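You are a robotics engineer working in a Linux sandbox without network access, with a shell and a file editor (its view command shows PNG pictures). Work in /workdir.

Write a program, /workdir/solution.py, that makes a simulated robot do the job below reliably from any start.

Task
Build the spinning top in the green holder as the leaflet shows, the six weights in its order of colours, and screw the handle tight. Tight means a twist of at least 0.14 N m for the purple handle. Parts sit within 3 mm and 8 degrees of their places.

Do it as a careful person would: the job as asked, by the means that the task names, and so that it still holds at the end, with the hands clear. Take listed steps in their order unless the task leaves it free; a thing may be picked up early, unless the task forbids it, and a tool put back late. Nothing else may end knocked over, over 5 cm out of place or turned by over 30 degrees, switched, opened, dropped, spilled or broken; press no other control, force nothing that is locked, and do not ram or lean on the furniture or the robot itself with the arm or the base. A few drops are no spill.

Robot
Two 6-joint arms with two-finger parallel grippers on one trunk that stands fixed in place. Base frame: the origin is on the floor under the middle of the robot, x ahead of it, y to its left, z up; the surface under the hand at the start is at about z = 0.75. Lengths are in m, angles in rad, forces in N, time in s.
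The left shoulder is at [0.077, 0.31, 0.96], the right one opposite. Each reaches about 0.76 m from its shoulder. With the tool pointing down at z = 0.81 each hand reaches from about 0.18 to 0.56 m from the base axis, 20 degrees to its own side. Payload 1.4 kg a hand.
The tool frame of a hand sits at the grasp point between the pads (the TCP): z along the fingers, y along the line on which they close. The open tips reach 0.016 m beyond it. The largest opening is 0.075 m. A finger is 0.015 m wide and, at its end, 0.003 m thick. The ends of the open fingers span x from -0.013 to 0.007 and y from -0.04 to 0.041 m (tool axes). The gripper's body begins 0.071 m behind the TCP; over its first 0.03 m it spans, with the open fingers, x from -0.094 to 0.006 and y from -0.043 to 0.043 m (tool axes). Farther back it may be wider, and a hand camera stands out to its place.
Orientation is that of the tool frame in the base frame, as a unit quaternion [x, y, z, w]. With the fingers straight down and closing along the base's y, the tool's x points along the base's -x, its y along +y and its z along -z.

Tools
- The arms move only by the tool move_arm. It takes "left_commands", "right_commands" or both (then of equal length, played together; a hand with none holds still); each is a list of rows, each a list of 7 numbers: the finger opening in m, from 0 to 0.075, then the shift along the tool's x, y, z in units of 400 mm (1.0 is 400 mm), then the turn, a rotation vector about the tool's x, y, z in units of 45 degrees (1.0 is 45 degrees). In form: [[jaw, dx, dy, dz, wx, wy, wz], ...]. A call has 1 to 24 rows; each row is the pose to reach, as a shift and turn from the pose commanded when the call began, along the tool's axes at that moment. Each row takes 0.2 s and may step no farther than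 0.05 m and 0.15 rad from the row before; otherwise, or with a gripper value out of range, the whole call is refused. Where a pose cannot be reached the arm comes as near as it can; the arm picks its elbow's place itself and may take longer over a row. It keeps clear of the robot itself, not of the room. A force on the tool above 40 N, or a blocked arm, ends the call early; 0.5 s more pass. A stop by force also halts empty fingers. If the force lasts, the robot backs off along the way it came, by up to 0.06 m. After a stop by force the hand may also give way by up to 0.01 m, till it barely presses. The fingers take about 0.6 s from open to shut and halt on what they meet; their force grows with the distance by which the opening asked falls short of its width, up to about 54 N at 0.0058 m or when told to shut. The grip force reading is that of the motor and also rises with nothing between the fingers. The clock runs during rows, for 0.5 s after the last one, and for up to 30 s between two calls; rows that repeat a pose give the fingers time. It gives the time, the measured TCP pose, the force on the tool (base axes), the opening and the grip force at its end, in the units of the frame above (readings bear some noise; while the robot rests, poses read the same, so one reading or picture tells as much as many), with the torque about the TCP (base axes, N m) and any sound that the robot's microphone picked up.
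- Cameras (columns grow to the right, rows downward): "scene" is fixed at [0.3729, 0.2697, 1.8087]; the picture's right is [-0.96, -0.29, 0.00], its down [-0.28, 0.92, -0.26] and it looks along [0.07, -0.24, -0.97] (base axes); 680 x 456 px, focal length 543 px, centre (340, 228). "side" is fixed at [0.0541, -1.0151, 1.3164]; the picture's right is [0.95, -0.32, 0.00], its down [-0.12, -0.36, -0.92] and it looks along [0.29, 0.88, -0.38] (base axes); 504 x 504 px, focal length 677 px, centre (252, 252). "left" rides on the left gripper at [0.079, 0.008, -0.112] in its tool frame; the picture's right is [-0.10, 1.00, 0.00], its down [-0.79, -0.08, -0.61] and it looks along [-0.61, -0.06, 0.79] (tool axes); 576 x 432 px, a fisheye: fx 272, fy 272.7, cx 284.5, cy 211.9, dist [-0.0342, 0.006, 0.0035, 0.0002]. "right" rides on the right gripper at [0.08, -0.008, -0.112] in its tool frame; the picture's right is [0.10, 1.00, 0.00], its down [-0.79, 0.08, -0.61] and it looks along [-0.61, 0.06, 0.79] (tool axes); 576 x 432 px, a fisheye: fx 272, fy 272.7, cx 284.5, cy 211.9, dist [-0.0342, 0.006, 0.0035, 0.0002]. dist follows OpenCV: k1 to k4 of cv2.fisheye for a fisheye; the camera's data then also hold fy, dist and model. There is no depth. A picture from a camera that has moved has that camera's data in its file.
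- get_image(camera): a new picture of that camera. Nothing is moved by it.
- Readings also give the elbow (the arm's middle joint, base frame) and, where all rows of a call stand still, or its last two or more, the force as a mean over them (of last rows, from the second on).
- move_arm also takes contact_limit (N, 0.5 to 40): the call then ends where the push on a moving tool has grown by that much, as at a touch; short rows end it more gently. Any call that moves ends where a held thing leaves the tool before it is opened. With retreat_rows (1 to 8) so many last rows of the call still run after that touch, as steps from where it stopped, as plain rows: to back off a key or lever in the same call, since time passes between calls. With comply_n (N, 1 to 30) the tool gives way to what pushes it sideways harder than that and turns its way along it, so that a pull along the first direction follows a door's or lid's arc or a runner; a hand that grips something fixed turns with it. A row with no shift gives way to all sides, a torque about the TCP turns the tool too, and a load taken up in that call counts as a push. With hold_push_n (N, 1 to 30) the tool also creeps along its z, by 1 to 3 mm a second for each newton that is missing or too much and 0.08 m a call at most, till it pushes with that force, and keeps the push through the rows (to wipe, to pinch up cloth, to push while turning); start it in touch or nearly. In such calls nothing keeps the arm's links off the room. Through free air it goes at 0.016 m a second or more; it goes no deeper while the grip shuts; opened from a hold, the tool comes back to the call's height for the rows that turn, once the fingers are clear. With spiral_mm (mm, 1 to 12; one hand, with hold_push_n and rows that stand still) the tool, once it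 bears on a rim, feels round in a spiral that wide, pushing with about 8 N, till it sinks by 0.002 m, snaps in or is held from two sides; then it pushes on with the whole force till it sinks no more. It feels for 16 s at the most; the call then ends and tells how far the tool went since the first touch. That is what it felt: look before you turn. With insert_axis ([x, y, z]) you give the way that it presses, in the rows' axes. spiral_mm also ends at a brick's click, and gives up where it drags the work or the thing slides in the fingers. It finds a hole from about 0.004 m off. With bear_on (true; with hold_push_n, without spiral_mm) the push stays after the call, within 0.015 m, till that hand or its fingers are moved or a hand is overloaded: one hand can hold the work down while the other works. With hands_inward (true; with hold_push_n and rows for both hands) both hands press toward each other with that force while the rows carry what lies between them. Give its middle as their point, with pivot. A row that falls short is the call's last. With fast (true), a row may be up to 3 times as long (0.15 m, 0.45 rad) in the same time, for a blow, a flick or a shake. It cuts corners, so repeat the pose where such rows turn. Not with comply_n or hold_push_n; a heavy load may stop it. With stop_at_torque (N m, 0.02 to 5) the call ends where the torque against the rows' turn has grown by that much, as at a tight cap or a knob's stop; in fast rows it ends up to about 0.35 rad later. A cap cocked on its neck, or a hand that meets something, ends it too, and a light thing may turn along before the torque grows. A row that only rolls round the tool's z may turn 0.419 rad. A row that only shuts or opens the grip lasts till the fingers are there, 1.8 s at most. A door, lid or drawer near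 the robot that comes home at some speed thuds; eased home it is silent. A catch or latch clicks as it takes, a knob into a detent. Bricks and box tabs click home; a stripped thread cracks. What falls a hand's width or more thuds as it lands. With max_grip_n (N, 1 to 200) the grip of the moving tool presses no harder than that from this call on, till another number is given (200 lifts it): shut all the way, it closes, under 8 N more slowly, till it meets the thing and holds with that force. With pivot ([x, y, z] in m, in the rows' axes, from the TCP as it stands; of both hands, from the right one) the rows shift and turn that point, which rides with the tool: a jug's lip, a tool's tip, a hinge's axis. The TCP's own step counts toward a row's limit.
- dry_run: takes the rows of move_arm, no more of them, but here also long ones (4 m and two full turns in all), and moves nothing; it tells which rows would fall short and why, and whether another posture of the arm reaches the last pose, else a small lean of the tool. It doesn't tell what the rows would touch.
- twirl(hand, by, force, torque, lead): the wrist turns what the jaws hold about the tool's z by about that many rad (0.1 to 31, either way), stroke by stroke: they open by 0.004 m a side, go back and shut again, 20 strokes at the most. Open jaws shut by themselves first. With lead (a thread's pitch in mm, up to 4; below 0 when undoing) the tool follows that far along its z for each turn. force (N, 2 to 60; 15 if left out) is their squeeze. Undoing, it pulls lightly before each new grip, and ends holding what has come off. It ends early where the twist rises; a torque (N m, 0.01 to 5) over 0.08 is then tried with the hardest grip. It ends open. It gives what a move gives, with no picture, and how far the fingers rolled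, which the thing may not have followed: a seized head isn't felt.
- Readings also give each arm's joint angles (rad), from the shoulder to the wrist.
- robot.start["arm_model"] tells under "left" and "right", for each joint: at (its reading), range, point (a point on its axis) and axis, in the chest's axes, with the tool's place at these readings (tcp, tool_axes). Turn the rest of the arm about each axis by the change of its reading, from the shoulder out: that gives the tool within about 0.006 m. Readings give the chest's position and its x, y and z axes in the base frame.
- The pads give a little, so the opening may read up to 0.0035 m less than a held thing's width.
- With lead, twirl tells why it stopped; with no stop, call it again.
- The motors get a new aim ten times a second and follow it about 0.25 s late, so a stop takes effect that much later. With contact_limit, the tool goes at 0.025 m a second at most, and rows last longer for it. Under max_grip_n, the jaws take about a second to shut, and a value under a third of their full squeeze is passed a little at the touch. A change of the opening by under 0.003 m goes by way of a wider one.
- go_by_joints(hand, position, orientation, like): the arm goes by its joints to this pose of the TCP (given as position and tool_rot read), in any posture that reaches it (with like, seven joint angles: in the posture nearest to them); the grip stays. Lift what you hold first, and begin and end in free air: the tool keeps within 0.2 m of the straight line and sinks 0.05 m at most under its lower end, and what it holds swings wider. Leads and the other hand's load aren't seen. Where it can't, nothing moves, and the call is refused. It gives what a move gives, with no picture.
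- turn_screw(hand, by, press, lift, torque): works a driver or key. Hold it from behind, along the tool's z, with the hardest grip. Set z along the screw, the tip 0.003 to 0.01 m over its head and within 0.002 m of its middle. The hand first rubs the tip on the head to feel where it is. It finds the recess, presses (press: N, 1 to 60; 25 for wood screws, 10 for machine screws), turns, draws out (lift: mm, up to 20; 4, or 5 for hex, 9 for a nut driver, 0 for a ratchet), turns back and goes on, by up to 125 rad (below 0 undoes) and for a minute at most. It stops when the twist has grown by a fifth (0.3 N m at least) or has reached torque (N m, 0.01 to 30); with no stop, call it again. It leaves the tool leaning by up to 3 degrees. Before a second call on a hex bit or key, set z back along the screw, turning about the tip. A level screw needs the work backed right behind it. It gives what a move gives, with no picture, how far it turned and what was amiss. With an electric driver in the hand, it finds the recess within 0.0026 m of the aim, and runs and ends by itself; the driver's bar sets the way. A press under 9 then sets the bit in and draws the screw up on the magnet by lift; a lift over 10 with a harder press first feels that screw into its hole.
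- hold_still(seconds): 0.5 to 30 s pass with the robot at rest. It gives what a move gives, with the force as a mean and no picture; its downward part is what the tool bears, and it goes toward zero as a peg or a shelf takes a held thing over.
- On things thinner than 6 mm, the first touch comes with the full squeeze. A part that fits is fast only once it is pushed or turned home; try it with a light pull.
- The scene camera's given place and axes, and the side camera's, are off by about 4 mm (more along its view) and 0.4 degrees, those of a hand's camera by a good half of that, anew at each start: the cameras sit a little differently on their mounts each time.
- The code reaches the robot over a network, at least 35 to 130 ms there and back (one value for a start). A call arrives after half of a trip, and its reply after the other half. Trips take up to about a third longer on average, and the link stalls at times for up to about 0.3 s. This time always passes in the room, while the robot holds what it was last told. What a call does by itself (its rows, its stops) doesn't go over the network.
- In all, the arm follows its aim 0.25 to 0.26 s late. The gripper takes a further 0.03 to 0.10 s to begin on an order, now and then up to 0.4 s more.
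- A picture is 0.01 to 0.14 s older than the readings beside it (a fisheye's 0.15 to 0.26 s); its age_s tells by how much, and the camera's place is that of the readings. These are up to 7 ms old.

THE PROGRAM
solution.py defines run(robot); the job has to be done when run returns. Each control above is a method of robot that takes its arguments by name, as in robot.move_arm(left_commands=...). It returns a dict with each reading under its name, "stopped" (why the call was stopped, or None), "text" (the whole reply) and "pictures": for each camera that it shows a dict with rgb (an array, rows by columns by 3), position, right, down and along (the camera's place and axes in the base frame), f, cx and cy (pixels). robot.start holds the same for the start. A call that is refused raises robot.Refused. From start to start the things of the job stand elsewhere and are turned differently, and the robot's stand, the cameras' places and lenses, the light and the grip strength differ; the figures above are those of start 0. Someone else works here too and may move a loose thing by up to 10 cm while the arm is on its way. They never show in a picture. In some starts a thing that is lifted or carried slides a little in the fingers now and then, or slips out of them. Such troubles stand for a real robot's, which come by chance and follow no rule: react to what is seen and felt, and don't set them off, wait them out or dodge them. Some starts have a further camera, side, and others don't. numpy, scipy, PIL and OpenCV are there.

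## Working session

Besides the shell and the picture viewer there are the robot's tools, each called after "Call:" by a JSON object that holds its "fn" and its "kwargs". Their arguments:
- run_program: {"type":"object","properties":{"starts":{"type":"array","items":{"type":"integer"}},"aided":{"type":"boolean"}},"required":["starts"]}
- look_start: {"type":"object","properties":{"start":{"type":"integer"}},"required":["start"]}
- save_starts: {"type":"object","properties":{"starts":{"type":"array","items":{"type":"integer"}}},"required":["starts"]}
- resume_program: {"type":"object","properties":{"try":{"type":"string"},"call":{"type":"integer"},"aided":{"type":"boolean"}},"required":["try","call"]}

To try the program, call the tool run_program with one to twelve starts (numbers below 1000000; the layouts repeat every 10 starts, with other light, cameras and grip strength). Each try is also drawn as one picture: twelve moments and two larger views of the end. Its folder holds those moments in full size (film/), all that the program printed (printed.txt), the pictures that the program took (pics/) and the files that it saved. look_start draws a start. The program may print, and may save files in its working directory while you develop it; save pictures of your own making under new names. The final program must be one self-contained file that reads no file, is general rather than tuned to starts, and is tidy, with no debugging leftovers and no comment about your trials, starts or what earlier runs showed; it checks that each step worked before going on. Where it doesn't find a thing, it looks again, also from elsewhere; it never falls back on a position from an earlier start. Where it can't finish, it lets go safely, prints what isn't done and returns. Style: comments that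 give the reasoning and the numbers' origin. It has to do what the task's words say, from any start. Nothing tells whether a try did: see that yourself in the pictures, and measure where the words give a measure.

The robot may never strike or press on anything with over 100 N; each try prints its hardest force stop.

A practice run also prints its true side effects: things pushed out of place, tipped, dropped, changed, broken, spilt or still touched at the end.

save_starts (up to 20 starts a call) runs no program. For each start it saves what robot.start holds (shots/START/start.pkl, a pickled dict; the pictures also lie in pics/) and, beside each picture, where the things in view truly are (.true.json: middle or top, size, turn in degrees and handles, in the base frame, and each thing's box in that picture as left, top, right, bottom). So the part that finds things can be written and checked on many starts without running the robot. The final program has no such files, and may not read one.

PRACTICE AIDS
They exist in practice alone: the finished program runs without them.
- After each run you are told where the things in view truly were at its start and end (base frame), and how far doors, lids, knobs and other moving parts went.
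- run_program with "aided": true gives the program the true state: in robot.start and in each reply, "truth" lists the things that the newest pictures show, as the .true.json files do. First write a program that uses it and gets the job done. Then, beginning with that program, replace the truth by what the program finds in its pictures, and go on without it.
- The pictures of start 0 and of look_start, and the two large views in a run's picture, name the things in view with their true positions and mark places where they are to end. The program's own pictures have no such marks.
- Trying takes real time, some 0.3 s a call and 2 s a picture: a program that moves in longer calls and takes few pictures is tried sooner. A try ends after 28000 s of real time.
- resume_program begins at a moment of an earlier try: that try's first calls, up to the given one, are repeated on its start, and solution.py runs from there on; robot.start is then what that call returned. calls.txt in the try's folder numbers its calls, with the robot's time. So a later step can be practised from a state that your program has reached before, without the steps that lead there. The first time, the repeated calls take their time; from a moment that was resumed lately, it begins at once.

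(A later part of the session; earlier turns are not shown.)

```bash
cd /workdir && sed -n 700,1080p solution.py | cut -c1-170
```

```text
def share_shown(shape, T, camera, others):
    """The share of a part's edges that the other things leave in sight."""
    return (len(outline(shape, T, camera, others)[0]) + 1) / (len(outline(shape, T, camera, [])[0]) + 1)


def likeness(thing, T, cameras, others, shifts=np.zeros((1, 3))):
    """How well the pictures agree with the thing at T plus each shift: the shares of edges and of colour."""
    edges, colour, counts = np.zeros(len(shifts)), np.zeros(len(shifts)), np.array([10.0, 2.0])
    shifts = shifts.astype(np.float32)
    for camera in cameras:
        _, uv, normal, slopes = outline(thing.shape, T, camera, others)
        every = slice(None, None, 1 + len(uv) // 300)
        uv, (nx, ny), slopes = uv[every], normal[every].T, slopes[every]
        at = (shifts @ slopes.reshape(-1, 3).T).reshape(len(shifts), -1, 2) + uv
        edges += sample(camera.grain, at).reshape(len(shifts), -1) @ np.c_[nx * nx - ny * ny, 2 * nx * ny].ravel()
        body = apply(T, thing.shape.body)
        inner, slopes = camera.slopes(body[in_sight(camera, body, others)])
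        at = (shifts @ slopes.reshape(-1, 3).T).reshape(len(shifts), -1, 2) + inner
        colour += sample(camera.colours[thing.colour + " or shaded"], at).sum(1)
        counts += len(uv), len(inner)
    return edges / counts[0], colour / counts[1]


def score(thing, T, cameras, others, shifts=np.zeros((1, 3))):
    edges, colour = likeness(thing, T, cameras, others, shifts)
    return np.maximum(edges, 0) * np.minimum(colour / 0.7, 1)


def search(thing, poses, cameras, others, span, step, axes=np.eye(3)[:2]):
    """The best of the poses, each tried on a grid of shifts along two axes, and its score."""
    steps = np.arange(-round(span / step), round(span / step) + 1) * step
    shifts = np.dstack(np.meshgrid(steps, steps)).reshape(-1, 2) @ axes
    scores = np.array([score(thing, T, cameras, others, shifts) for T in poses])
    which, shift = np.unravel_index(scores.argmax(), scores.shape)
    return shifted(poses[which], shifts[shift]), scores.max()


def fit(members, cameras, others, spread, prior=None, reaches=(3, 2, 1.5, 1.5)):
    """Fits a rigid group of (shape, pose) to the pictures' edges; returns the first member's pose.

    `spread` is the covariance of a nudge of that pose about `prior`, before the pictures are seen.
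    """
    T = members[0][1]
    prior = T if prior is None else prior
    offsets = [(shape, inv(T) @ own) for shape, own in members]
    stiffness = inv(spread)
    for reach in reaches:
        H, g = stiffness.copy(), stiffness @ gap(prior, T)
        group = [SimpleNamespace(shape=shape, T=T @ offset) for shape, offset in offsets]
        for camera in cameras:
            for member in group:
                before = list(others) + [other for other in group if other is not member]
                points, uv, normal, slopes = outline(member.shape, member.T, camera, before)
                miss, trust = nearest_edges(camera, uv, normal, reach)
                across = np.einsum("ni,nij->nj", normal, slopes)
                A = np.c_[across, np.cross(points - T[:3, 3], across)]
                # Neighbouring points err together, so each counts as if it were 1 px off.
                weight = trust / (1 + (miss / (0.45 * reach)) ** 2)
                H, g = H + A.T @ (A * weight[:, None]), g + A.T @ (weight * miss)
        T = nudged(T, np.linalg.solve(H, g))
    return T


def spread_about(T, pivot, shift, turn, axes=np.eye(3)):
    """The covariance of a nudge of T that shifts (mm) along the axes and turns (degrees) about a pivot."""
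    shift, turn = np.multiply(shift, MM), np.multiply(turn, DEG)
    modes = np.block([[axes * shift, np.cross(axes.T, T[:3, 3] - pivot).T * turn], [np.zeros((3, 3)), axes * turn]])
    return modes @ modes.T + 1e-12 * np.eye(6)


def nearest_edges(camera, uv, normal, reach):
    """How far along each normal (px) the picture has an edge, and how clear that edge is (0 to 1)."""
    steps = np.arange(-reach - 1, reach + 1.01, 0.5)
    line = uv[:, None] + steps[:, None] * normal[:, None]
    side = np.c_[normal[:, 1], -normal[:, 0]][:, None]
    profile = sum(sample(camera.light, line + k * side) for k in (-1, 0, 1)) / 3
    profile = stressed(profile * 255 / GAMMA * (profile.mean((1, 2), keepdims=True) + 1e-4) ** (1 / GAMMA - 1))
    rise = np.linalg.norm(profile[:, 2:] - profile[:, :-2], axis=2)
    peaks = rise[:, 1:-1] * ((rise[:, 1:-1] >= rise[:, 2:]) & (rise[:, 1:-1] > rise[:, :-2]))
    n, i = np.arange(len(uv)), (peaks * np.exp(-(steps[2:-2] / reach) ** 2)).argmax(1)
    miss = steps[2:-2][i] + 0.5 * np.clip(summit(rise[n, i], rise[n, i + 1], rise[n, i + 2]), -1, 1)
    return miss, np.clip(peaks[n, i] / 3 - 0.4, 0, 1)


def exactness(thing, T, cameras, others):
    """Like the score, but only edges within a pixel of their place count: it tells fitted poses apart."""
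    hits = [[0.0] * 10]
    for camera in cameras:
        miss, trust = nearest_edges(camera, *outline(thing.shape, T, camera, others)[1:3], 1.5)
        hits.append(trust * np.exp(-(miss / 0.8) ** 2))
    return np.sqrt(np.concatenate(hits).mean() * score(thing, T, cameras, others)[0])


def turned_about(T, point, angle):
    return upright(point, angle) @ pose(p=-point) @ T


def best_views(cameras, point, count):
    """The pictures that show a point largest, with those from well above it first."""
    near = point + 12 * MM * np.vstack([np.eye(3), -np.eye(3)])
    shown = [camera for camera in cameras if in_sight(camera, near, []).mean() > 0.6]
    return sorted(shown, key=lambda camera: -detail(camera, point) * unit(camera.T[:3, 3] - point)[2])[:count]


def detail(camera, point):
    """Pixels to a metre at that point."""
    return camera.f[0] / np.linalg.norm(point - camera.T[:3, 3])


def measure_on_table(thing, T, cameras, others, span, turn):
    """Refines the pose of a thing that rests within `span` and `turn` of T; returns it and its score."""
    shape, centre = thing.shape, apply(T, thing.shape.centre)
    pixel = 1 / np.median([detail(camera, centre) for camera in cameras])
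    turns = shape.six_fold or tilt_of(T) > 0.1
    step = min(15 * DEG, 3 * pixel / (0.7 * shape.reach))
    count = round(turn / step) if turns else 0
    poses = [turned_about(T, centre, k * step) for k in range(-count, count + 1)]
    T, _ = search(thing, poses, cameras, others, span, 1.2 * pixel)
    T = fit([(shape, T)], cameras, others, spread_about(T, centre, [3, 3, 0], [0, 0, 5 * turns]))
    return T, score(thing, T, cameras, others)[0]


def candidates(thing, cameras):
    """Places on the table where several pictures agree that the thing may be, best first.

    Things drawn on the leaflet or lying in trays are off the level, so the pictures disagree on them.
    Pale parts hardly differ from the table in colour and are found by their outline.
    """
    shape, step = thing.shape, 2 * MM
    (z, radius), six = shape.pieces[0].walls[0][0][-1], shape.pieces[0].walls[0][1]
    pale = thing.colour == "pale"
    grid = level_grid(TABLE + (z if pale else 25 * MM if shape in (CONE, HOLDER) else 10 * MM), step)
    votes, voters = 0.0, 0.3
    for camera in cameras:
        uv = camera.project(grid)
        coarse = in_sight(camera, grid[1::3, 1::3].reshape(-1, 3), []).reshape(grid[1::3, 1::3].shape[:2])
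        shown = cv2.resize(cv2.erode(coarse.astype(np.float32), None), grid.shape[1::-1])
        shown *= np.clip(unit(camera.T[:3, 3] - grid)[..., 2] - 0.25, 0, 0.4).astype(np.float32) / 0.4
        seen = edge_directions(sample(camera.contrast, uv)) if pale else sample(camera.colours[thing.colour], uv)[..., None]
        votes, voters = votes + seen * shown[..., None], voters + shown[..., None]
    votes = votes / voters
    if pale:
        half, maps = round(radius / step) + 3, []
        around = np.arange(360) * DEG
        for yaw in np.arange(0, 60, 6) * DEG if six else [0]:
            off = wrap(around - yaw, 60 * DEG) * six
            ring = np.round(half + heading(around) * (radius * (0.866 if six else 1) / np.cos(off) / step)[:, None]).astype(int)
            kernel = np.zeros((2 * half + 1, 2 * half + 1, 2), np.float32)
            np.add.at(kernel, (ring[:, 1], ring[:, 0]), heading(2 * (around - off))[:, :2] / 360)
            maps.append(sum(cv2.filter2D(votes[..., k], -1, kernel[..., k]) for k in (0, 1)))
        votes = cv2.GaussianBlur(np.max(maps, 0), (0, 0), 0.6)
    else:
        votes = cv2.GaussianBlur(votes[..., 0] ** 2, (0, 0), 0.45 * shape.radius / step)
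    peaks = (votes == cv2.dilate(votes, np.ones((11, 11)))) & (votes > 0.1)
    return (grid[peaks] * [1, 1, 0] + TABLE * UP)[np.argsort(-votes[peaks])[:6]]


def find(thing, cameras, others):
    """Looks for a thing all over the table; returns its pose and score, or None and 0."""
    def taken(point):
        return any(other.T is not None and other.colour != "pale" and other.shape.distance(apply(inv(other.T), point[None]))[0] < 3 * MM
                   for other in others)

    found = [(None, 0.0)]
    for place in candidates(thing, cameras):
        views = best_views(cameras, place + 10 * MM * UP, 4)
        if taken(place + 8 * MM * UP) or not views:
            continue
        for rest in thing.shape.rests:
            turn = 180 * DEG if tilt_of(rest) > 0.1 else 30 * DEG
            span = 7 * MM + 0.2 * thing.shape.reach * (thing.colour != "pale")
            T, quality = measure_on_table(thing, shifted(rest, place), views, others, span, turn)
            if not taken(apply(T, thing.shape.centre)):
                found.append((T, quality))
        if max(quality for _, quality in found) > SURE:
            break
    return max(found, key=lambda pair: pair[1])


def measure_in_fingers(thing, T, tool, camera, others, doubt):
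    """The pose and score of a held thing that was last at T, to within `doubt` mm or degrees.

    It may have slid down and swung between the pads, but that is believed only if it explains the picture clearly better.
    """
    pad, across = apply(tool, PAD), tool[:3, 1]
    axes = np.c_[np.cross(across, UP), across, UP]
    shown = share_shown(thing.shape, T, camera, others)

    def guess(drops, swing):
        swung = pose(rotv(swing * DEG * across), pad) @ shifted(T, -pad)
        return search(thing, [shifted(swung, -drop * MM * UP) for drop in drops], [camera], others, 3 * MM, 0.6 * MM, axes.T[1:])

    def refined(start, shift, turn):
        fitted = fit([(thing.shape, start)], [camera], others, spread_about(start, pad, shift, turn, axes), reaches=(3, 3, 2, 1.5, 1.5))
        return fitted, exactness(thing, fitted, [camera], others)

    best, quality = refined(guess([0], 0)[0], doubt * np.array([0.7, 1, 1]), doubt * np.array([0.7, 1.5, 1.5]))
    if quality < shown * thing.shape.usual or np.linalg.norm(apply(best - T, thing.shape.centre)) > 2.5 * MM:
        swings = [0] if shown < 0.7 else range(-88, 89, 4) if thing.shape is CONE else range(-35, 36, 5)
        guesses = {swing: guess(range(-6, 25, 6), swing) for swing in swings}
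        for swing in [0] + sorted(guesses, key=lambda swing: -guesses[swing][1])[:3]:
            other, better = refined(guesses[swing][0], 1.2, [0.7, 3 if swing else 1, 2])
            better *= 0.78 if swing else 0.88
            if better > max(quality, 0.55 * thing.shape.usual):
                best, quality = other, better
    return best, quality


def measure_at_seat(thing, seat, entry, cameras, others):
    """The pose and score of a thing that should be at its seat, but may be caught tilted or up to `entry` above it."""
    shape, centre = thing.shape, apply(seat, thing.shape.centre)

    def refined(T, shift, turn):
        T = fit([(shape, T)], cameras, others, spread_about(T, apply(T, shape.centre), shift, turn), reaches=(4, 3, 2, 1.5))
        return T, score(thing, T, cameras, others)[0]

    best, quality = refined(search(thing, [seat], cameras, others, 1.5 * MM, 0.5 * MM, np.outer([1, 0], cameras[0].T[:3, 0]))[0],
                            [0.4, 0.4, 0.4], [0.4, 0.4, 3])
    angles = np.arange(12, 97, 12) * DEG if shape is WEIGHT else np.array([4, 8, 12]) * MM / max(shape.radius, 20 * MM)
    tilts = [np.zeros(3)] + [angle * heading(turn * DEG) for angle in angles for turn in range(0, 360, 20)]
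    poses = [shifted(pose(rotv(tilt), centre) @ shifted(seat, -centre), min(0.5 * shape.radius * np.linalg.norm(tilt), 7 * MM) * UP)
             for tilt in tilts]
    poses += [shifted(seat, rise * UP) for rise in np.arange(3 * MM, entry + 2 * MM, 1.5 * MM)]
    other, better = refined(search(thing, poses, cameras, others, 4 * MM, 0.8 * MM)[0], 0.5, 1.5)
    return (other, better) if better > 1.2 * quality else (best, quality)


def colour_rings(camera):
    """Each ring of six coloured dots round a purple one that the picture shows, as colours in clockwise order.

    That is how the leaflet draws the top from above. From any side, opposite dots lie opposite,
    and each dot is the sum of its two neighbours.
    """
    masks = {colour: camera.colours[colour].copy() for colour in ("purple", "blue", "yellow", "red")}
    masks["blue"] *= 1 - cv2.dilate(masks["purple"], np.ones((5, 5)))  # Purple blurs into green by way of blue.
    spots = {colour: cv2.connectedComponentsWithStats(mask)[2:] for colour, mask in masks.items()}
    spots = {colour: centres[1:][(stats[1:, 4] >= 4) & (stats[1:, 4] < 900)] for colour, (stats, centres) in spots.items()}
    middles = spots.pop("purple")
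    names, dots = np.repeat(list(spots), [len(each) for each in spots.values()]), np.vstack(list(spots.values()))
    for middle in middles if len(dots) >= 6 else ():
        six = np.argsort(np.linalg.norm(dots - middle, axis=1))[:6]
        six = six[np.argsort(np.arctan2(*(dots[six] - middle).T[::-1]))]
        ring = dots[six] - middle
        flaw = np.linalg.norm(np.roll(ring, 1, 0) + np.roll(ring, -1, 0) - ring, axis=1).max()
        green = sample(camera.colours["green"], middle + (ring + np.roll(ring, 1, 0)) / 3).mean()
        if flaw < 0.3 * np.linalg.norm(ring, axis=1).min() and green > 0.5 and sorted(names[six]) == sorted(list(spots) * 2):
            yield min(tuple(np.roll(names[six], k).tolist()) for k in range(6))


# ---------------------------------------------------------------- moving an arm

OPEN = 75 * MM


class Trouble(Exception):
    """A step has not worked as it should."""


def paced(way, step, turn):
    """Poses along way(0..1), a row apart, that start and end gently and never step farther than given."""
    shares = np.linspace(0, 1, 21)
    poses = [way(share) for share in shares]
    gaps = np.array([gap(b, a) for a, b in zip(poses, poses[1:])])
    rows = np.r_[0, np.cumsum(np.maximum(np.linalg.norm(gaps[:, :3], axis=1) / step,
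                                         np.linalg.norm(gaps[:, 3:], axis=1) / turn) + 1e-6)]
    count = int(rows[-1] + 3)
    speed = np.minimum(np.minimum(np.arange(count), np.arange(count)[::-1]) + 1, 3)
    return [way(share) for share in np.interp(np.cumsum(speed) / speed.sum() * rows[-1], rows, shares)]


class Arm:
    """Moves one arm to true poses of its tool, although commands and readings are off from these."""

    def __init__(self, robot, side):
        start = robot.start
        self.robot, self.side, self.sign = robot, side, 1 if side == "left" else -1
        self.chain = Chain(start["arm_model"][side], start["chest position"], start["chest axes"])
        self.note(start)
        self.aim, self.jaw = self.read.copy(), OPEN  # What it has last been told.
        self.mount = None                            # The camera's given pose in the tool frame.
        self.extra = np.zeros(6)                     # What the last picture showed beyond the modelled flaws.
        self.resting = True
        self.barred = []                             # Postures at which it would go no farther, as near its own stand.
        self.held, self.hold = None, None            # The thing in the fingers and its pose in the tool frame.

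    def note(self, reply):
        reading = {key[len(self.side) + 1:]: value for key, value in reply.items() if key.startswith(self.side + "_")}
        self.read = pose(Rotation.from_quat(reading["tool_rot"]).as_matrix(), reading["position"])
        self.q = np.array(reading["joint angles"])[Chain.USED]
        self.force, self.torque = np.array(reading["force"]), np.array(reading["wrist_torque"])
        self.width, self.squeeze = reading["width"], reading["finger_force"]

    @property
    def tool(self):
        return nudged(self.chain.true_pose(self.q, self.read)[0], self.extra)

    def azimuth(self, point):
        return np.arctan2(*(point - self.chain.point[0])[1::-1])

    def posture(self, goal):
        """Joint readings, with the elbow up, for a true pose of the tool; None if it is out of reach."""
        return self.chain.solve(goal, np.array([-self.sign * self.azimuth(goal[:3, 3]), 0.6, 1.4, 0.8, np.pi / 2, 0]))

    def play(self, aims, **options):
        """Commands the poses, one to a row; returns why the robot stopped early, or None."""
        for first in range(0, len(aims), 24):
            part = aims[first:first + 24]
            steps = [inv(self.aim) @ aim for aim in part]
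            rows = [np.r_[self.jaw, step[:3, 3] / 0.4, logr(step[:3, :3]) / (45 * DEG)].tolist() for step in steps]
            try:
                reply = self.robot.move_arm(**{self.side + "_commands": rows}, **options)
            except self.robot.Refused as refusal:
                raise Trouble(f"a move was refused: {refusal}") from refusal
            self.note(reply)
            self.resting = False
            if reply["stopped"] or "out of reach" in reply["text"]:
                self.aim = self.read.copy()  # The command now lies where the tool has got to.
                self.barred += [] if reply["stopped"] else [self.q]
                return reply["stopped"] or "the arm fell short of a pose"
            self.aim = part[-1]
        return None

    def drive(self, aims):
        stopped = self.play(aims)
        if stopped:
            raise Trouble(stopped)

    def rest(self):
        """Lets swinging die down: a picture is up to 0.26 s old, and the force reads true only at rest."""
        if not self.resting:
            reply = self.robot.hold_still(seconds=0.5)
            self.note(reply)
            if reply["stopped"]:
                self.aim = self.read.copy()
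                raise Trouble(reply["stopped"])
            self.resting = True

    def grips(self):
        """Whether the fingers stand at the held thing's width; the pads give by up to 3.5 mm."""
        return self.held is not None and -4 * MM < self.width - HANDLING[self.held.shape].width < 1.5 * MM

    def set_jaw(self, opening, **options):
        self.jaw = float(np.clip(opening, 0, OPEN))
        self.play([self.aim] * 2, **options)

    def travel(self, postures):
        """Goes through the postures by the joints, which keeps every pose on the way within reach."""
        lag, aims = gap(self.aim, self.chain.forward(self.q)[0]), []
        for a, b in zip([self.q] + postures, postures):
            aims += paced(lambda share: nudged(self.chain.forward(a + share * (b - a))[0], lag), 40 * MM, 0.13)
        self.extra = np.zeros(6)
        self.drive(aims + aims[-1:])

    def aim_for(self, goal):
        """The command that takes the tool to a true pose not far from where it is."""
        here, there = (self.chain.solve(T, self.q, 0) for T in (self.tool, goal))
        if there is None:
            raise Trouble("a pose is out of reach")
        return nudged(self.aim, gap(self.chain.forward(there)[0], self.chain.forward(self.q if here is None else here)[0]))

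    def ease(self, aim, step=15 * MM):
        start, way = self.aim, gap(aim, self.aim)
        self.drive(paced(lambda share: nudged(start, share * way), step, 0.1))

    def glide(self, goal, step=15 * MM):
        """Goes straight to a true pose."""
        self.ease(self.aim_for(goal), step)

    def shift(self, way, step=15 * MM):
        self.glide(shifted(self.tool, way), step)

    def settle(self, goal, tolerance, point=np.zeros(3)):
        """Edges on till a point of the tool is where the goal has it.

        Every move ends some 0.5 mm off at random, so ever less of what is left gets corrected.
        """
        for gain in (0.7, 0.6, 0.5, 0.4, 0.4):
            turn = gap(goal, self.tool)[3:]
            turn *= np.linalg.norm(turn) > 0.6 * DEG
```

```bash
cd /workdir && sed -n 1080,1480p solution.py | cut -c1-170
```

```text
            turn *= np.linalg.norm(turn) > 0.6 * DEG
            miss = apply(goal, point) - apply(self.tool, point)
            if np.linalg.norm(miss * [1, 1, 0.5]) < tolerance and not turn.any():
                return
            miss *= max(gain, 1 - 0.7 * MM / np.linalg.norm(miss))
            self.glide(nudged(self.tool, np.r_[miss - np.cross(turn, self.tool[:3, :3] @ point), turn]))

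    def look(self, survey):
        """A picture from the hand's camera, with its true pose."""
        before = None
        for _ in range(6):
            self.rest()
            camera = Camera(self.robot.get_image(camera=self.side)["pictures"][self.side])
            if self.mount is None:
                self.mount = inv(self.read) @ camera.T
            free, loaded = (Shot(camera, self.chain, self.q, camera.T @ inv(self.mount), touching) for touching in (False, True))
            camera.known = survey.add(free)
            if camera.known:
                break
            # The arm may have twitched just then. If a second picture shows the same, it has not.
            if before and camera.same_as(before):
                camera.known = survey.add(loaded) or survey.add(free, pioneer=True)
                break
            if before:  # A new aim ends the trembling.
                self.shift(1.5 * MM * (UP - heading(self.azimuth(self.tool[:3, 3]))))
            before, self.resting = None if before else camera, False
        else:
            raise Trouble("the hand does not come to rest")
        camera.mount, camera.jaw = nudged(self.mount, self.chain.flaw[16:]), self.width
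        self.extra = gap(camera.T @ inv(camera.mount), self.chain.true_pose(self.q, self.read)[0])
        return camera


# ---------------------------------------------------------------- choosing grips and ways

@cache
def hand_balls(jaw):
    """Balls that fill the hand: rows of centre (tool frame), radius and the room that each needs."""
    rows = []
    for z in np.array([15.5, 10, 3, -5, -14, -22, -30, -37, -47, -62]) * MM:
        back, thickness = np.interp(z, FINGER[0], FINGER[1]), np.interp(z, FINGER[0], FINGER[2])
        need = np.interp(z, [-47 * MM, -10 * MM, 10 * MM], [5 * MM, 1.2 * MM, 0.5 * MM])
        for x in np.linspace(back, 7 * MM, 3 + int(-back / (12 * MM))):
            rows += [(x, side * (jaw / 2 + out), z, 0, need) for side in (1, -1) for out in (0, thickness)]
    body = [(x, y, -86, 15, 6) for x in (-79, -56, -32, -9) for y in (-28, 0, 28)]
    body += [(-44, 0, z, 34, 6) for z in (-115, -145, -175)]
    body += [(x, 0, -120, 9, 6) for x in (0, 15, 30, 45, 60)]  # The camera's stalk, and its cube.
    body += [(88 + x, y, z - 124, 4, 3) for x, z in ((12.6, -1.6), (-12.6, 1.6), (1.6, 12.6), (-1.6, -12.6)) for y in (-17, 0, 17)]
    return np.vstack([rows, np.array(body) * MM])


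def arm_balls(chain, q):
    """The same for the forearm and the wrist, in the base frame."""
    _, points, _ = chain.forward(q)
    centres = np.vstack([np.linspace(points[2], points[3], 8), points[4]])
    return np.c_[centres, np.tile([45 * MM, 10 * MM], (len(centres), 1))]


def placed(T, balls):
    return np.c_[apply(T, balls[:, :3]), balls[:, 3:]]


def room(balls, things, least_need=0.0):
    """The least distance of a ball from the table, the robot's beam and the things, over what it needs.

    Below zero it is the depth of an overlap in mm.
    """
    p, radius, need = balls[:, :3], balls[:, 3], np.maximum(balls[:, 4], least_need)
    free = np.minimum(p[:, 2] - TABLE, np.maximum(p[:, 0] - 0.135, p[:, 2] - 0.91))
    for thing in things:
        if thing.T is not None:
            own = apply(inv(thing.T), p)
            near = np.linalg.norm(own - thing.shape.middle, axis=1) < thing.shape.reach + radius + 3 * need + 2 * MM
            if near.any():
                free[near] = np.minimum(free[near], thing.shape.distance(own[near]))
    return min(((free - radius) / np.where(free > radius, need, 1 * MM)).min(), 3.0)


class Clutter:
    """The dark trays and crates on the table: where no picture sees anything light through the lowest 40 mm."""

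    STEP = 3 * MM

    def __init__(self, cameras, things):
        self.T, self.shape, self.middle, self.reach, self.skin = np.eye(4), self, np.zeros(3), np.inf, np.zeros((1, 3))
        grid = level_grid(TABLE, self.STEP)
        self.corner, self.blocks = grid[0, 0], []
        self.inset = 0.0  # Their shadows make them seem up to 15 mm wider than they are.
        # Nearer than this, all pictures look toward the robot's own dark stand.
        dark = (grid[..., 0] > 0.22) & (np.hypot(grid[..., 0], grid[..., 1]) > 0.3)
        views, olive = np.zeros((2,) + dark.shape)
        for camera in cameras:
            # Small light patches are gloss, not table.
            _, patches, stats, _ = cv2.connectedComponentsWithStats((camera.colours["dark"] == 0).astype(np.uint8), connectivity=4)
            light = np.float32((stats[patches, 4] > 0.2 * stats[1:, 4].max(initial=0)) & (patches > 0))
            for z in (4 * MM, 20 * MM, 40 * MM):
                uv = camera.project(grid[dark] + z * UP)
                dark[dark] = ~camera.covers(uv) | (sample(light, uv) < 0.5)
            shown = in_sight(camera, grid[dark], [])
            views[dark] += shown
            olive[dark] += shown * sample(camera.colours["olive"], camera.project(grid[dark]))
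        for thing in things:
            if thing.T is not None:
                dark[dark] = thing.shape.distance(apply(inv(thing.T), grid[dark] + 5 * MM * UP)) > 10 * MM
        solid = cv2.morphologyEx((dark & (views >= 2)).astype(np.uint8), cv2.MORPH_CLOSE, np.ones((7, 7)))
        for contour in cv2.findContours(solid, cv2.RETR_EXTERNAL, cv2.CHAIN_APPROX_SIMPLE)[0]:
            if cv2.contourArea(contour) * self.STEP ** 2 > 0.06 ** 2:
                foot = cv2.fillConvexPoly(np.zeros_like(solid), cv2.convexHull(contour), 1) > 0
                height = 0.13 if olive[foot].sum() > 0.3 * views[foot].sum() else 0.05  # The olive crate, or the black tray.
                self.blocks.append((ndimage.distance_transform_edt(~foot) - ndimage.distance_transform_edt(foot), height))

    def distance(self, points):
        at, least = (points - self.corner)[:, [1, 0]] / self.STEP, np.ones(len(points))
        for away, height in self.blocks:
            beyond = np.linalg.norm(at - np.clip(at, 0, np.array(away.shape) - 1), axis=1)
            across = (ndimage.map_coordinates(away, at.T, order=1, mode="nearest") + beyond - 0.5) * self.STEP + self.inset
            least = np.minimum(least, np.maximum(across, points[:, 2] - TABLE - height))
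        return least


def load_room(shape, T, things):
    """The same for a carried part. Both ways round, since a thin rod can pass between the points of a disc."""
    least = room(np.c_[apply(T, shape.skin), np.tile([0, 5 * MM], (len(shape.skin), 1))], things)
    for thing in things:
        if thing.T is not None and np.linalg.norm(apply(T, shape.middle) - apply(thing.T, thing.shape.middle)) < (
                shape.reach + thing.shape.reach + 15 * MM):
            least = min(least, shape.distance(apply(inv(T) @ thing.T, thing.shape.skin)).min() / (5 * MM))
    return least


def raised(arm, T, rise, pull=0.0):
    """The posture `rise` above a pose, drawn toward the shoulder by `pull`, or more to keep the elbow well bent."""
    for pull in np.arange(pull, 0.2, 0.008):
        q = arm.posture(shifted(T, rise * UP - pull * heading(arm.azimuth(T[:3, 3]))))
        if q is not None and q[2] > 0.72:
            return q
    return None


def room_at(arm, q, things):
    """The room that a travelling arm has in a posture. Its load may slide down in the fingers on the way."""
    T = arm.chain.true_pose(q)[0]
    hand = hand_balls(round(max(arm.jaw, arm.width), 3))
    least = room(np.vstack([placed(T, hand), arm_balls(arm.chain, q)]), things, 6 * MM)
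    for slide in (0, 10 * MM) if arm.held else ():
        least = min(least, load_room(arm.held.shape, shifted(T @ arm.hold, -slide * UP), things))
    return least


def route(arm, goal, things):
    """Postures that lead to the posture `goal` over or round the things, with the least detour."""
    if goal is None:
        raise Trouble("a pose is out of reach")
    tight = [(q, room_at(arm, q, things) - 0.3) for q in (arm.q, goal)]

    def apart(a, b):  # Roughly in steps of 10 mm at the hand.
        return np.abs((b - a) * [1, 1, 1, 0.5, 0.4, 0.3]).max() / 0.025

    def lack_along(postures, too_much):
        """The most room that is lacking on the way. Near a tight end, less room will do."""
        on_way = np.vstack([np.linspace(a, b, 2 + int(apart(a, b))) for a, b in zip([arm.q] + postures, postures)])
        lack = 0.0
        for q in np.random.default_rng(0).permutation(on_way):
            lack = max(lack, min(2.6, *(there + 0.2 * apart(q, end) for end, there in tight)) - room_at(arm, q, things))
            if lack > too_much:
                break
        return lack

    def above(q, rise, pull=0.0):
        return raised(arm, arm.chain.true_pose(q)[0], rise, pull) if rise else q

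    rises = (0, 0.03, 0.07, 0.12, 0.18)
    starts, ends = ({rise: above(q, rise) for rise in rises} for q in (arm.q, goal))
    best, least = None, 2.2
    for first, last, *arch in sorted(((a, b, *arch) for a in rises for b in rises
                                      for arch in ((0, 0), (0.04, 0), (0.1, 0), (0.04, 0.12))), key=sum):
        if starts[first] is None or ends[last] is None:
            continue
        middle = above((starts[first] + ends[last]) / 2, *arch)
        way = [q for q, rise in ((starts[first], first), (middle, arch[0]), (ends[last], last)) if rise and q is not None]
        lack = lack_along(way + [goal], least - 0.1)
        if lack <= least - 0.1:
            best, least = way + [goal], lack
        if least <= 0.1:
            break
    if best is None or tight[1][1] < -2:
        raise Trouble("there is no free way for the arm")
    return best


class Handling:
    """How a kind of part is gripped and fitted, in mm from its foot.

    The pads meet it at `grip`, where it is `width` wide. Its foot ends up at `seat` on the part that
    carries it, starts to engage `entry` above that, and is let go `short` above it.
    """

    def __init__(self, grip, width, seat, entry, short, play):
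        self.grip, self.width, self.seat, self.entry, self.short, self.play = np.array([grip, width, seat, entry, short, play]) * MM


HANDLING = {CONE: Handling(grip=141, width=7.8, seat=5.8, entry=46, short=0.5, play=3),
            RING: Handling(grip=18.5, width=58, seat=82.8, entry=72.9, short=9, play=2),
            ROTOR: Handling(grip=24, width=24, seat=93.7, entry=62, short=0.5, play=0.9),
            WEIGHT: Handling(grip=20, width=22, seat=9.1, entry=9, short=1, play=1.2),
            COVER: Handling(grip=15, width=24, seat=126.2, entry=29.5, short=0.5, play=0.9),
            HANDLE: Handling(grip=13.5, width=26.6, seat=142.6, entry=13.1, short=7.2, play=0.9)}
HOVER = 70 * MM  # From this height over a grip the hand clears all that is loose on the table.
NEAR = 24 * MM   # From here it goes straight down; the tips are still just over where they grip.


def grips(thing, azimuth):
    """Poses of the tool in the thing's frame with which the fingers close level on it."""
    leans = np.array([0, 10, 17, 24, 30, 35, 40, 44, 48, 51, 53, 55, 57, 60]) * DEG
    if lying(thing.T):
        rolls, leans = np.arctan2(thing.T[2, 1], thing.T[2, 0]) + np.array([0, np.pi]), np.r_[leans, np.arange(70, 131, 12) * DEG]
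        leans = np.r_[leans, -leans[leans > 38 * DEG]]
    elif thing.shape is RING:  # With a corner on the tool's x, two flats face the pads.
        rolls = np.arange(6) * 60 * DEG
    else:
        rolls = azimuth - yaw_of(thing.T) + np.r_[-100:-20:20, -24:25:8, 40:101:20] * DEG
    for R in (tool_axes(roll, lean) for roll in rolls for lean in leans):
        yield pose(R, HANDLING[thing.shape].grip * UP - R @ PAD)


def twist_of(arm, T):
    """How far the hand is turned away from the arm's own heading."""
    return wrap(np.arctan2(-T[0, 1], T[1, 1]) - arm.azimuth(T[:3, 3]))


def strain(arm, T, jaw, things, least_need=0.0):
    """A cost for working at this pose: it grows near the end of the reach and near things."""
    least = room(placed(T, hand_balls(jaw)), things, least_need)
    q = arm.posture(T) if least > -1 else None
    if q is None:
        return np.inf
    least = min(least, room(arm_balls(arm.chain, q), things))
    spare = np.minimum(q - arm.chain.range[:, 0], arm.chain.range[:, 1] - q)
    barred = sum(np.abs(q - stop)[:4].max() < 0.2 for stop in arm.barred)
    return tightness(least) + 50 * max(0.9 - q[2], 0) ** 2 + 100 * (np.maximum(0.2 - spare, 0) ** 2).sum() + 30 * barred


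def tightness(least):
    return (3 - least) ** 2 + 20 * (least < 1) + 40 * (least < 0.3)


def too_flat(thing, tool):
    """Whether the camera looks so nearly level at a cup that it cannot tell if the small weight is before or behind it."""
    return thing.shape is WEIGHT and tool[2, 3] > TABLE + 0.1 and np.pi - tilt_of(tool) > 38 * DEG


def best_seat(arm, thing, grip, seat, things, limit=np.inf):
    """The seat's turn, of those that look alike, at which the part is best fitted with this grip, and the cost."""
    how = HANDLING[thing.shape]
    if lying(seat):
        seats = [seat]
    elif thing.shape.six_fold:
        seats = [seat @ upright([0, 0, 0], k * 60 * DEG) for k in range(6)]
    else:
        seats = [seat @ upright([0, 0, 0], turn * DEG - twist_of(arm, seat @ grip)) for turn in range(-60, 61, 20)]
    best = None
    for cost, option in sorted((((twist_of(arm, s @ grip) / (40 * DEG)) ** 2, s) for s in seats), key=lambda pair: pair[0]):
        if cost < limit:  # The camera should see the part's foot as it goes in.
            ready = shifted(option, (how.entry + 4 * MM) * UP)
            foot = apply(ready, 10 * MM * heading(np.arange(8) * 45 * DEG))
            cost += 2.5 * hidden_by(things, foot, apply(ready @ grip, [0.08, 0, -0.112])).mean()
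        for rise in (how.short, how.entry + 10 * MM):
            if cost < limit:
                cost += strain(arm, shifted(option @ grip, rise * UP), how.width + 8 * MM, things) / 2
        if cost < limit:
            best, limit = option, cost
    return best, limit


def plan(arms, thing, seat, things, limit=60.0):
    """The arm and grip with which a thing is best taken from where it is and brought to a seat, and the cost."""
    others, jaw = [other for other in things if other is not thing], min(HANDLING[thing.shape].width + 16 * MM, OPEN)
    hand = hand_balls(jaw)
    # A lean of some 20 degrees reaches far and still lets the camera look down on the work.
    options = [(((np.pi - tilt_of(seat @ grip) - 22 * DEG) / (18 * DEG)) ** 2 + (twist_of(arm, thing.T @ grip) / (60 * DEG)) ** 2 + 0.3 * i, arm, grip)
               for i, arm in enumerate(arms) for grip in grips(thing, arm.azimuth(thing.centre))]
    best = None, None
    for cost, arm, grip in sorted(options, key=lambda option: option[0]):
        T = thing.T @ grip
        if cost >= limit or abs(twist_of(arm, T)) > 125 * DEG or room(placed(T, hand), [thing]) < 1:
            continue
        near = shifted(T, NEAR * UP)
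        cost += strain(arm, T, jaw, others, 1 * MM) + 6 * too_flat(thing, seat @ grip)
        over = raised(arm, T, HOVER) if cost < limit and arm.posture(near) is not None else None
        if over is None:
            continue
        way = arm.chain.true_pose(over)[0][:3, 3] - near[:3, 3]
        coming = np.vstack([placed(shifted(near, share * way), hand) for share in (0, 0.25, 0.5, 0.75, 1, 1.6)])
        cost += tightness(room(coming, others, 1 * MM)) + 100 * (room(coming, [thing], 2 * MM) < 1)
        turned, more = best_seat(arm, thing, grip, seat, others, limit - cost)
        if turned is not None:
            best, limit = (arm, grip), cost + more
    return *best, limit


# ---------------------------------------------------------------- the job

# Where a hand looks from: x, y (to its own side), z, its twist and its lean in degrees. The first
# poses differ in every joint, so that the arm's flaws can be told apart; the others look farther afield.
SURVEY = [(0.36, 0.16, 0.96, 0, 0), (0.40, 0.08, 0.93, -15, -4), (0.52, 0.20, 0.92, 20, 17),
          (0.56, 0.06, 0.90, -10, 30), (0.40, 0.00, 0.90, 70, 8), (0.38, 0.20, 0.89, -70, -18)]
ELSEWHERE = [(0.28, 0.12, 0.93, 0, -15), (0.42, 0.32, 0.95, 0, 5), (0.60, 0.22, 0.94, -30, 30), (0.47, -0.06, 0.94, 20, 28)]
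# Where a part is tried next if it has not gone in, in steps along and across the camera's view.
# A single picture is least sure along its view.
HOPS = np.array([(0, 0), (0, 0), (1, 0), (-1, 0), (0, 1), (0, -1), (2, 0), (-2, 0)])
HOME = 3.0 * MM  # No higher than this over its seat, the handle is in its place.
PRESS = 5 * MM   # Aimed this much too low, the hand bears down with some 7 N, which keeps the twisted cone in its socket.
TIGHT = 0.26     # N m: the 0.14 asked, and the 0.1 or so by which the joints' friction varies.


class Job:
    def __init__(self, robot):
        self.robot = robot
        self.arms = [Arm(robot, "left"), Arm(robot, "right")]
        self.survey = Survey([arm.chain for arm in self.arms])
        self.holder, self.rotor = Thing("green holder", HOLDER, "green"), Thing("green rotor", ROTOR, "green")
        self.cone, self.handle = Thing("orange cone", CONE, "orange"), Thing("purple handle", HANDLE, "purple")
        self.ring, self.cover = Thing("white ring", RING, "pale"), Thing("clear cover", COVER, "pale")
        self.weights = [Thing(colour + " weight", WEIGHT, colour) for colour in ("blue", "yellow", "red") * 2]
        self.things = [self.holder, self.rotor, self.cone, self.handle, *self.weights, self.ring, self.cover]
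        self.clutter = []
        self.out = None  # The arm that is over the table.
        self.taken_from, self.tries = None, 0  # Where its load lay, and how often it has been offered to its seat.

    @property
    def parts(self):
        """In the leaflet's order."""
        return [self.cone, self.ring, self.rotor, *self.weights, self.cover, self.handle]

    def besides(self, *things):
        return [thing for thing in self.things if thing not in things]

    def obstacles(self, thing):
        """All else that is in the way. A part that is lost from sight may yet be in its place."""
        lost = [part for part in self.parts if part.T is None and self.holder.T is not None]
        return self.besides(thing) + self.clutter + [SimpleNamespace(shape=part.shape, T=self.seat(part)) for part in lost]

    def seat(self, thing):
        """Where a part belongs, going by the parts under it as last seen."""
        carrier, aside = self.holder if thing is self.cone else self.cone, 0
        if thing in self.weights:
            carrier, aside = self.rotor, CUPS[self.weights.index(thing)] * MM
        base = carrier.T if carrier.built_in or carrier is self.holder else self.seat(carrier)
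        return base @ pose(p=aside + HANDLING[thing.shape].seat * UP)

    # ------------------------------------------------------------ getting about

    def park(self, arm):
        """Folds an arm up beside the work, out of the other's way and of the scene camera's."""
        arm.travel(route(arm, np.array([-0.6, 0.0, 1.75, 1.2, np.pi / 2, 0]), self.obstacles(arm.held)))
        self.out = None

    def go(self, arm, posture, jaw=None):
        """Brings an arm out. It travels with the narrower of the two openings, lest opening fingers catch the rod."""
        if self.out not in (None, arm):
            self.park(self.out)
        self.out = arm
        if jaw and jaw < arm.jaw:
            arm.set_jaw(jaw)
        arm.travel(route(arm, posture, self.obstacles(arm.held)))
        if jaw and jaw > arm.jaw:
            arm.set_jaw(jaw)

    def look_from(self, arm, place, twist, lean):
        """A picture with the tool at that place, or as much higher as the things demand."""
        T = pose(tool_axes(arm.azimuth(place) + twist * DEG * arm.sign, lean * DEG), place)
        postures = (raised(arm, T, rise) for rise in np.arange(0, 0.2, 0.02))
        self.go(arm, next((q for q in postures if q is not None and room_at(arm, q, self.obstacles(None)) > 2.9), None))
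        return arm.look(self.survey)

    # ------------------------------------------------------------ looking

    def look_around(self, poses):
        views = [self.look_from(arm, np.array([x, y * arm.sign, z]), twist, lean)
                 for arm in sorted(self.arms, key=lambda arm: arm is not self.out) for x, y, z, twist, lean in poses]
        self.park(self.out)
        views.append(Camera(self.robot.get_image(camera="scene")["pictures"]["scene"]))
        self.survey.add(Shot(views[-1]))
        return views

    def find_things(self):
        """Finds all that is loose, and looks again from elsewhere if something is missing; returns the pictures."""
        views = []
        for poses in (SURVEY, ELSEWHERE):
            views += self.look_around(poses)
            loose = [thing for thing in self.things if not thing.built_in and (thing.T is None or thing is not self.holder)]
            for thing in loose:
                thing.T = None
            for thing in loose:
                T, quality = find(thing, views, self.besides(thing))
                thing.T = T if quality > LIKELY else None
            if all(thing.T is not None for thing in loose):
                break
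        if not self.clutter:
            self.clutter, self.survey.pinned = [Clutter(views, self.things)], True
        return views
```

```bash
cd /workdir && sed -n 1480,1760p solution.py | cut -c1-170
```

```text
        return views

    def read_leaflet(self, views):
        """Sorts the weights as the leaflet's view from above has them."""
        views = views + [Camera(picture) for picture in self.robot.start["pictures"].values()]
        rings = [ring for view in views for ring in colour_rings(view)]
        if not rings:
            rings = [ring for view in self.look_around(ELSEWHERE) for ring in colour_rings(view)]
        if not rings:
            raise Trouble("the leaflet's order of colours cannot be read")
        left = list(self.weights)
        self.weights = [left.pop([weight.colour for weight in left].index(colour)) for colour in max(rings, key=rings.count)]

    def check_loose(self, thing, camera, span):
        """Measures a loose thing anew. Someone may have moved it, and then the plan no longer holds."""
        others = self.besides(thing)
        if share_shown(thing.shape, thing.T, camera, others) < 0.45:
            return
        if thing.centre[2] > TABLE + 45 * MM:  # It is caught on the top.
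            T = fit([(thing.shape, thing.T)], [camera], others, spread_about(thing.T, thing.centre, 0.4, 1))
            quality = score(thing, T, [camera], others)[0]
        else:
            T, quality = measure_on_table(thing, thing.T, [camera], others, span, 8 * DEG)
        if quality < SURE:
            elsewhere, better = find(thing, [camera], others)
            if better > max(quality + 0.1, SURE) or quality < LIKELY:
                thing.T = elsewhere if better > SURE else None
                raise Trouble(f"the {thing.name} is not where it was")
        thing.T = T

    def check_neighbours(self, thing, camera):
        for other in self.besides(thing, self.holder):
            if other.built_in or other.T is None or np.linalg.norm(other.centre - thing.centre) > 0.15:
                continue
            rest = self.besides(other)
            if (in_sight(camera, apply(other.T, other.shape.skin), rest).mean() > 0.9
                    and search(other, [other.T], [camera], rest, 6 * MM, 1 * MM)[1] < 0.12):
                self.check_loose(other, camera, 10 * MM)

    def measure_load(self, arm, camera, doubt):
        thing = arm.held
        T, quality = measure_in_fingers(thing, arm.tool @ arm.hold, arm.tool, camera, self.besides(thing), doubt)
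        if not arm.grips() or quality < 0.5 * thing.shape.usual:
            raise Trouble(f"the {thing.name} is not in the fingers as it was")
        thing.T, arm.hold = T, inv(arm.tool) @ T

    def measure_top(self, cameras):
        """Measures anew what is built so far: the cone rocks by 2 degrees in its socket, and the rotor on the cone."""
        built = [thing for thing in self.parts if thing.built_in]
        on_rotor = [thing for thing in built if thing not in (self.cone, self.ring)] if self.rotor.built_in else []

        def move(group, change):
            for thing in group:
                thing.T = change @ thing.T

        def refit(group, shift, turn, guides=None):
            guides = guides or group
            T, spread = guides[0].T, spread_about(guides[0].T, apply(group[0].T, 30 * MM * UP), shift, turn)
            move(group, fit([(thing.shape, thing.T) for thing in guides], cameras, self.besides(*guides), spread, reaches=(4, 3, 2, 1.5)) @ inv(T))

        if not self.cone.built_in:
            return refit([self.holder], [0.7, 0.7, 0], [0, 0, 1.5])
        for thing in built[1:]:  # Each part has next to no play on the one under it, so errors must not add up.
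            own = inv(self.seat(thing)) @ thing.T
            thing.T = self.seat(thing) @ upright(own[2, 3] * (thing is self.handle) * UP, yaw_of(own))
        widest = self.cover if self.cover.built_in else self.rotor if on_rotor else self.cone
        others = self.besides(widest)
        as_it_was = search(widest, [widest.T], cameras, others, 1 * MM, 0.5 * MM)[1]
        # Screwing can twist the cone off its socket's flats, and then it sits 5 mm higher.
        rises = np.array([0, 5 * MM]) - (self.cone.T - self.seat(self.cone))[2, 3] if self.handle.built_in else [0]
        T, rocked = search(widest, [shifted(widest.T, rise * UP) for rise in rises], cameras, others, 6 * MM, 0.5 * MM)
        if rocked > max(1.25 * as_it_was, LIKELY):
            socket, way = apply(self.cone.T, 30 * MM * UP), (T - widest.T)[:3, 3]
            lever = max(widest.T[2, 3] - socket[2], 70 * MM)
            move(built, pose(rotv(np.cross(UP, way) / lever), socket + way * UP) @ pose(p=-socket))
        # Only the cover looks the same however the top is turned.
        refit(built, [0.5, 0.5, 0.3], [1, 1, 1.5], [self.cover] if self.handle.built_in else built)
        if on_rotor and not self.handle.built_in:
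            refit(on_rotor, [0.3, 0.3, 0.1], [0.5, 0.5, 1.5])
            refit([self.cone, self.ring], 0.1, [0.2, 0.2, 1])

    def seated(self, thing, T, cameras):
        """Whether the pictures show the thing at T, as near as the task asks; if so, it counts as built in."""
        seen, quality = measure_at_seat(thing, T, HANDLING[thing.shape].entry, cameras, self.besides(thing))
        off = gap(seen, T) * [1, 1, 1, 1, 1, thing.shape.six_fold]
        thing.T = seen if quality > 0.45 * thing.shape.usual else None
        thing.built_in = thing.T is not None and np.linalg.norm(off[:3]) < 3 * MM and np.linalg.norm(off[3:]) < 8 * DEG
        return thing.built_in

    def look_at_top(self):
        """Pictures of what is built, from both arms' sides."""
        views, axis = [], self.holder.T[:3, 3]
        for arm in sorted(self.arms, key=lambda arm: arm is not self.out):
            views.append(self.look_from(arm, axis + 0.19 * UP - 0.06 * heading(arm.azimuth(axis)), 0, 32))
        self.measure_top(views)
        return views

    def find_again(self, thing):
        """Looks for a part that has gone astray: it may just as well have fallen into its place."""
        views, T = self.look_at_top(), self.seat(thing)
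        if thing.shape.six_fold:
            T = search(thing, [T @ upright([0, 0, 0], turn * DEG) for turn in (-6, -3, 0, 3, 6)], views, self.besides(thing), 0, MM)[0]
        if thing is self.handle:
            T = search(thing, [T @ pose(p=rise * MM * UP) for rise in range(10)], views, self.besides(thing), 0, MM)[0]
        if not self.seated(thing, T, views) and thing.T is not None and thing is self.handle:
            thing.T, thing.built_in = T, True  # The thread may have it, and lifting it would lift the whole top.
        if thing.T is None:
            self.find_things()
        if thing.T is None:
            raise Trouble(f"the {thing.name} is nowhere to be seen")

    # ------------------------------------------------------------ taking and placing

    def take(self, arm, thing, grip):
        how = HANDLING[thing.shape]
        self.go(arm, raised(arm, thing.T @ grip, HOVER), min(how.width + 16 * MM, OPEN))
        camera = arm.look(self.survey)
        self.check_loose(thing, camera, 10 * MM)
        self.check_neighbours(thing, camera)
        for rise in (NEAR, 0):
            arm.glide(shifted(thing.T @ grip, rise * UP))
            self.check_loose(thing, arm.look(self.survey), 4 * MM)
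        arm.settle(thing.T @ grip, 1 * MM, PAD)
        arm.set_jaw(0, max_grip_n=200)
        arm.held, arm.hold = thing, inv(arm.tool) @ thing.T
        self.taken_from, self.tries = thing.T, 0
        if not arm.grips():
            raise Trouble(f"the fingers have not got the {thing.name}")
        arm.shift(max(28 * MM, self.depth(arm) + 5 * MM) * UP)
        self.measure_load(arm, arm.look(self.survey), 1)

    def depth(self, arm):
        """How far the load is on its rod or in its socket."""
        off = (inv(self.seat(arm.held)) @ arm.tool @ arm.hold)[:3, 3]
        return HANDLING[arm.held.shape].entry - off[2] if np.hypot(*off[:2]) < 10 * MM else 0.0

    def let_go(self, arm):
        if arm.held:
            arm.set_jaw(HANDLING[arm.held.shape].width + 9 * MM)
        arm.held = None

    @staticmethod
    def lower(arm, seat, height, axis):
        """Lowers the load along the axis to that height over the seat; returns whether it got there.

        The arm gives by 0.7 mm for each newton, so 4 mm of lag means that the part bears on something.
        """
        def over():
            return (arm.tool @ arm.hold - seat)[:3, 3] @ axis - height

        level = over()
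        while level > 0:
            step = min(level, 14 * MM)
            arm.shift(-step * axis, 6 * MM)
            level -= step
            if over() - level > 4 * MM:
                return False
        return True

    def withdraw(self, arm, rise):
        """Lifts the hand. Where the reach demands, it also draws back, but so that the fingers pass either side of the work."""
        T, things = arm.tool, self.obstacles(arm.held)
        back, hand = np.cross(UP, T[:3, 1]), hand_balls(round(arm.width, 3))

        def cost(way):
            q = arm.posture(shifted(T, way))
            least = min(room(placed(shifted(T, share * way), hand), things) for share in (0.4, 0.7, 1))
            return np.inf if q is None else tightness(least) + 50 * max(0.8 - q[2], 0) ** 2 + 30 * np.linalg.norm(way - rise * UP)

        way = min((rise * (up * UP + pull * back) for up in (0.4, 0.7, 1) for pull in (0, 0.2, 0.5, 0.8)), key=cost)
        if cost(way) < np.inf:
            arm.shift(way)
        else:
            arm.travel(route(arm, raised(arm, T, rise), things))

    def fit_in(self, arm):
        thing, planned = arm.held, arm.hold
        how = HANDLING[thing.shape]
        turned = best_seat(arm, thing, inv(arm.hold), self.seat(thing), self.besides(thing))[0]
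        self.tries += 1
        if turned is None or self.tries > 3:
            self.put_down(arm, self.free_spots(thing, self.taken_from))
            raise Trouble(f"the {thing.name} could not be fitted as it was held")
        turn = inv(self.seat(thing)) @ turned

        def goal(rise, aside=0):
            return shifted(self.seat(thing) @ turn @ pose(p=rise * UP) @ inv(arm.hold), aside)

        def measure():
            camera = arm.look(self.survey)
            self.measure_load(arm, camera, 0.4)
            self.measure_top([camera])
            if np.linalg.norm(gap(arm.hold, planned)[3:]) > 8 * DEG:
                raise Trouble(f"the {thing.name} has swung in the fingers")

        self.go(arm, raised(arm, goal(how.entry), 25 * MM))
        measure()
        arm.glide(goal(how.entry + 5 * MM))
        for along, across in HOPS * min(1.5 * how.play, 2.2 * MM):
            measure()
            aside = along * np.cross(arm.tool[:3, 1], UP) + across * arm.tool[:3, 1]
            arm.settle(goal(how.entry + 3 * MM, aside), 0.7 * how.play, arm.hold[:3, 3])
            above, seat = arm.aim, self.seat(thing)
            if self.lower(arm, seat, max(how.entry - 8 * MM, how.short), seat[:3, 2]) and how.entry - how.short > 9 * MM:
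                self.lower(arm, seat, how.short, seat[:3, 2])
            arm.look(self.survey)  # An arm that bears on something bends more than it reads.
            height = how.entry - self.depth(arm)
            if height < how.short + min(0.4 * (how.entry - how.short), 4 * MM):
                break
            arm.ease(shifted(above, 2 * MM * UP))
        else:
            raise Trouble(f"the {thing.name} does not go in")
        if thing is self.handle:  # It slides on as far as the thread, which takes it with a light push and a first turn.
            arm.shift(-2 * MM * UP)
            if strain(arm, turned_about(arm.tool, thing.centre, -40 * DEG), how.width, self.besides(thing)) < 20:
                self.turn_handle(arm, -40 * DEG)
            turn = turn @ pose(p=how.short * UP)
        self.let_go(arm)
        thing.T = None
        self.withdraw(arm, min(how.entry + 25 * MM, 70 * MM))
        camera = arm.look(self.survey)
        thing.T, thing.built_in = self.seat(thing) @ turn, True  # If it is there, it has rocked along with the rest.
        self.measure_top([camera])
        if not self.seated(thing, self.seat(thing) @ turn, [camera]):
            thing.T = None
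            raise Trouble(f"the {thing.name} is not seen in its place")

    def free_spots(self, thing, like):
        """Poses on clear table, well away from the holder, the best first: standing, or lying as in `like`."""
        spots = level_grid(TABLE, 15 * MM).reshape(-1, 3)
        # Between specks that were seen often there is surely table.
        hull = cv2.convexHull(self.survey.places[self.survey.sightings > 2, :2].astype(np.float32))
        free = np.array([cv2.pointPolygonTest(hull, (x, y), True) + 15 * MM for x, y, _ in spots])
        for other in self.obstacles(thing):
            if other.T is not None:
                free = np.minimum(free, other.distance(spots) if other in self.clutter else
                                  np.linalg.norm((spots - apply(other.T, other.shape.middle))[:, :2], axis=1) - other.shape.reach)
        free = np.minimum(free, np.linalg.norm(spots - self.holder.T[:3, 3], axis=1) - 0.11) - min(thing.shape.reach, 60 * MM)
        reach = np.min([np.abs(np.linalg.norm((spots - arm.chain.point[0])[:, :2], axis=1) - 0.4) for arm in self.arms], 0)
        cost = np.linalg.norm(spots - like[:3, 3], axis=1) + reach - 3 * np.minimum(free, 45 * MM)
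        rests = [rest for rest in thing.shape.rests if not lying(rest)]
        if lying(like):
            rests += [upright([0, 0, 0], turn * DEG) @ shifted(like, -apply(like, thing.shape.middle) * [1, 1, 0] - TABLE * UP)
                      for turn in (0, 40, -40, 80, -80, 120, -120)]
        return [shifted(rest, spots[i]) for i in [i for i in np.argsort(cost) if free[i] > 20 * MM][:60:6] for rest in rests]

    def put_down(self, arm, spots):
        thing = arm.held
        for spot in spots:
            spot = best_seat(arm, thing, inv(arm.hold), spot, self.obstacles(thing), 30)[0]
            over = None if spot is None else raised(arm, spot @ inv(arm.hold), 40 * MM)
            if over is not None and room_at(arm, over, self.obstacles(thing)) > 0.5:
                break
        else:
            raise Trouble(f"there is no place to put the {thing.name} down")
        self.go(arm, over)
        arm.look(self.survey)
        arm.glide(shifted(spot @ inv(arm.hold), 25 * MM * UP))
        if not self.lower(arm, spot, -1 * MM, UP):
            arm.shift(4 * MM * UP)
        self.let_go(arm)
        thing.T = spot
        self.withdraw(arm, HOVER)
        self.check_loose(thing, arm.look(self.survey), 10 * MM)

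    def by_turns(self):
        return sorted(self.arms, key=lambda arm: arm is not self.out)

    def ease_of(self, thing):
        """The cost of taking a part when its turn comes, with all before it built in."""
        earlier = self.parts[:self.parts.index(thing)]
        then = [SimpleNamespace(shape=part.shape, T=self.seat(part)) for part in earlier] + self.besides(*earlier)
        return plan(self.arms, thing, self.seat(thing), then + self.clutter, 8)[2]

    def choose(self, thing, seat):
        """The arm and grip for bringing a thing to a seat, or twice None. It goes nearer the trays if that helps much."""
        ends, best, least = [thing.T], (thing.T, None, None), 60
        if thing.shape is WEIGHT and lying(thing.T):  # Either end may become its foot.
            ends.append(thing.T @ pose(rotv([np.pi, 0, 0]), 2 * WEIGHT.middle))
        for inset, T in ((inset, T) for inset in (0, 5, 10, 15) for T in ends):
            self.clutter[0].inset, thing.T = inset * MM, T
```

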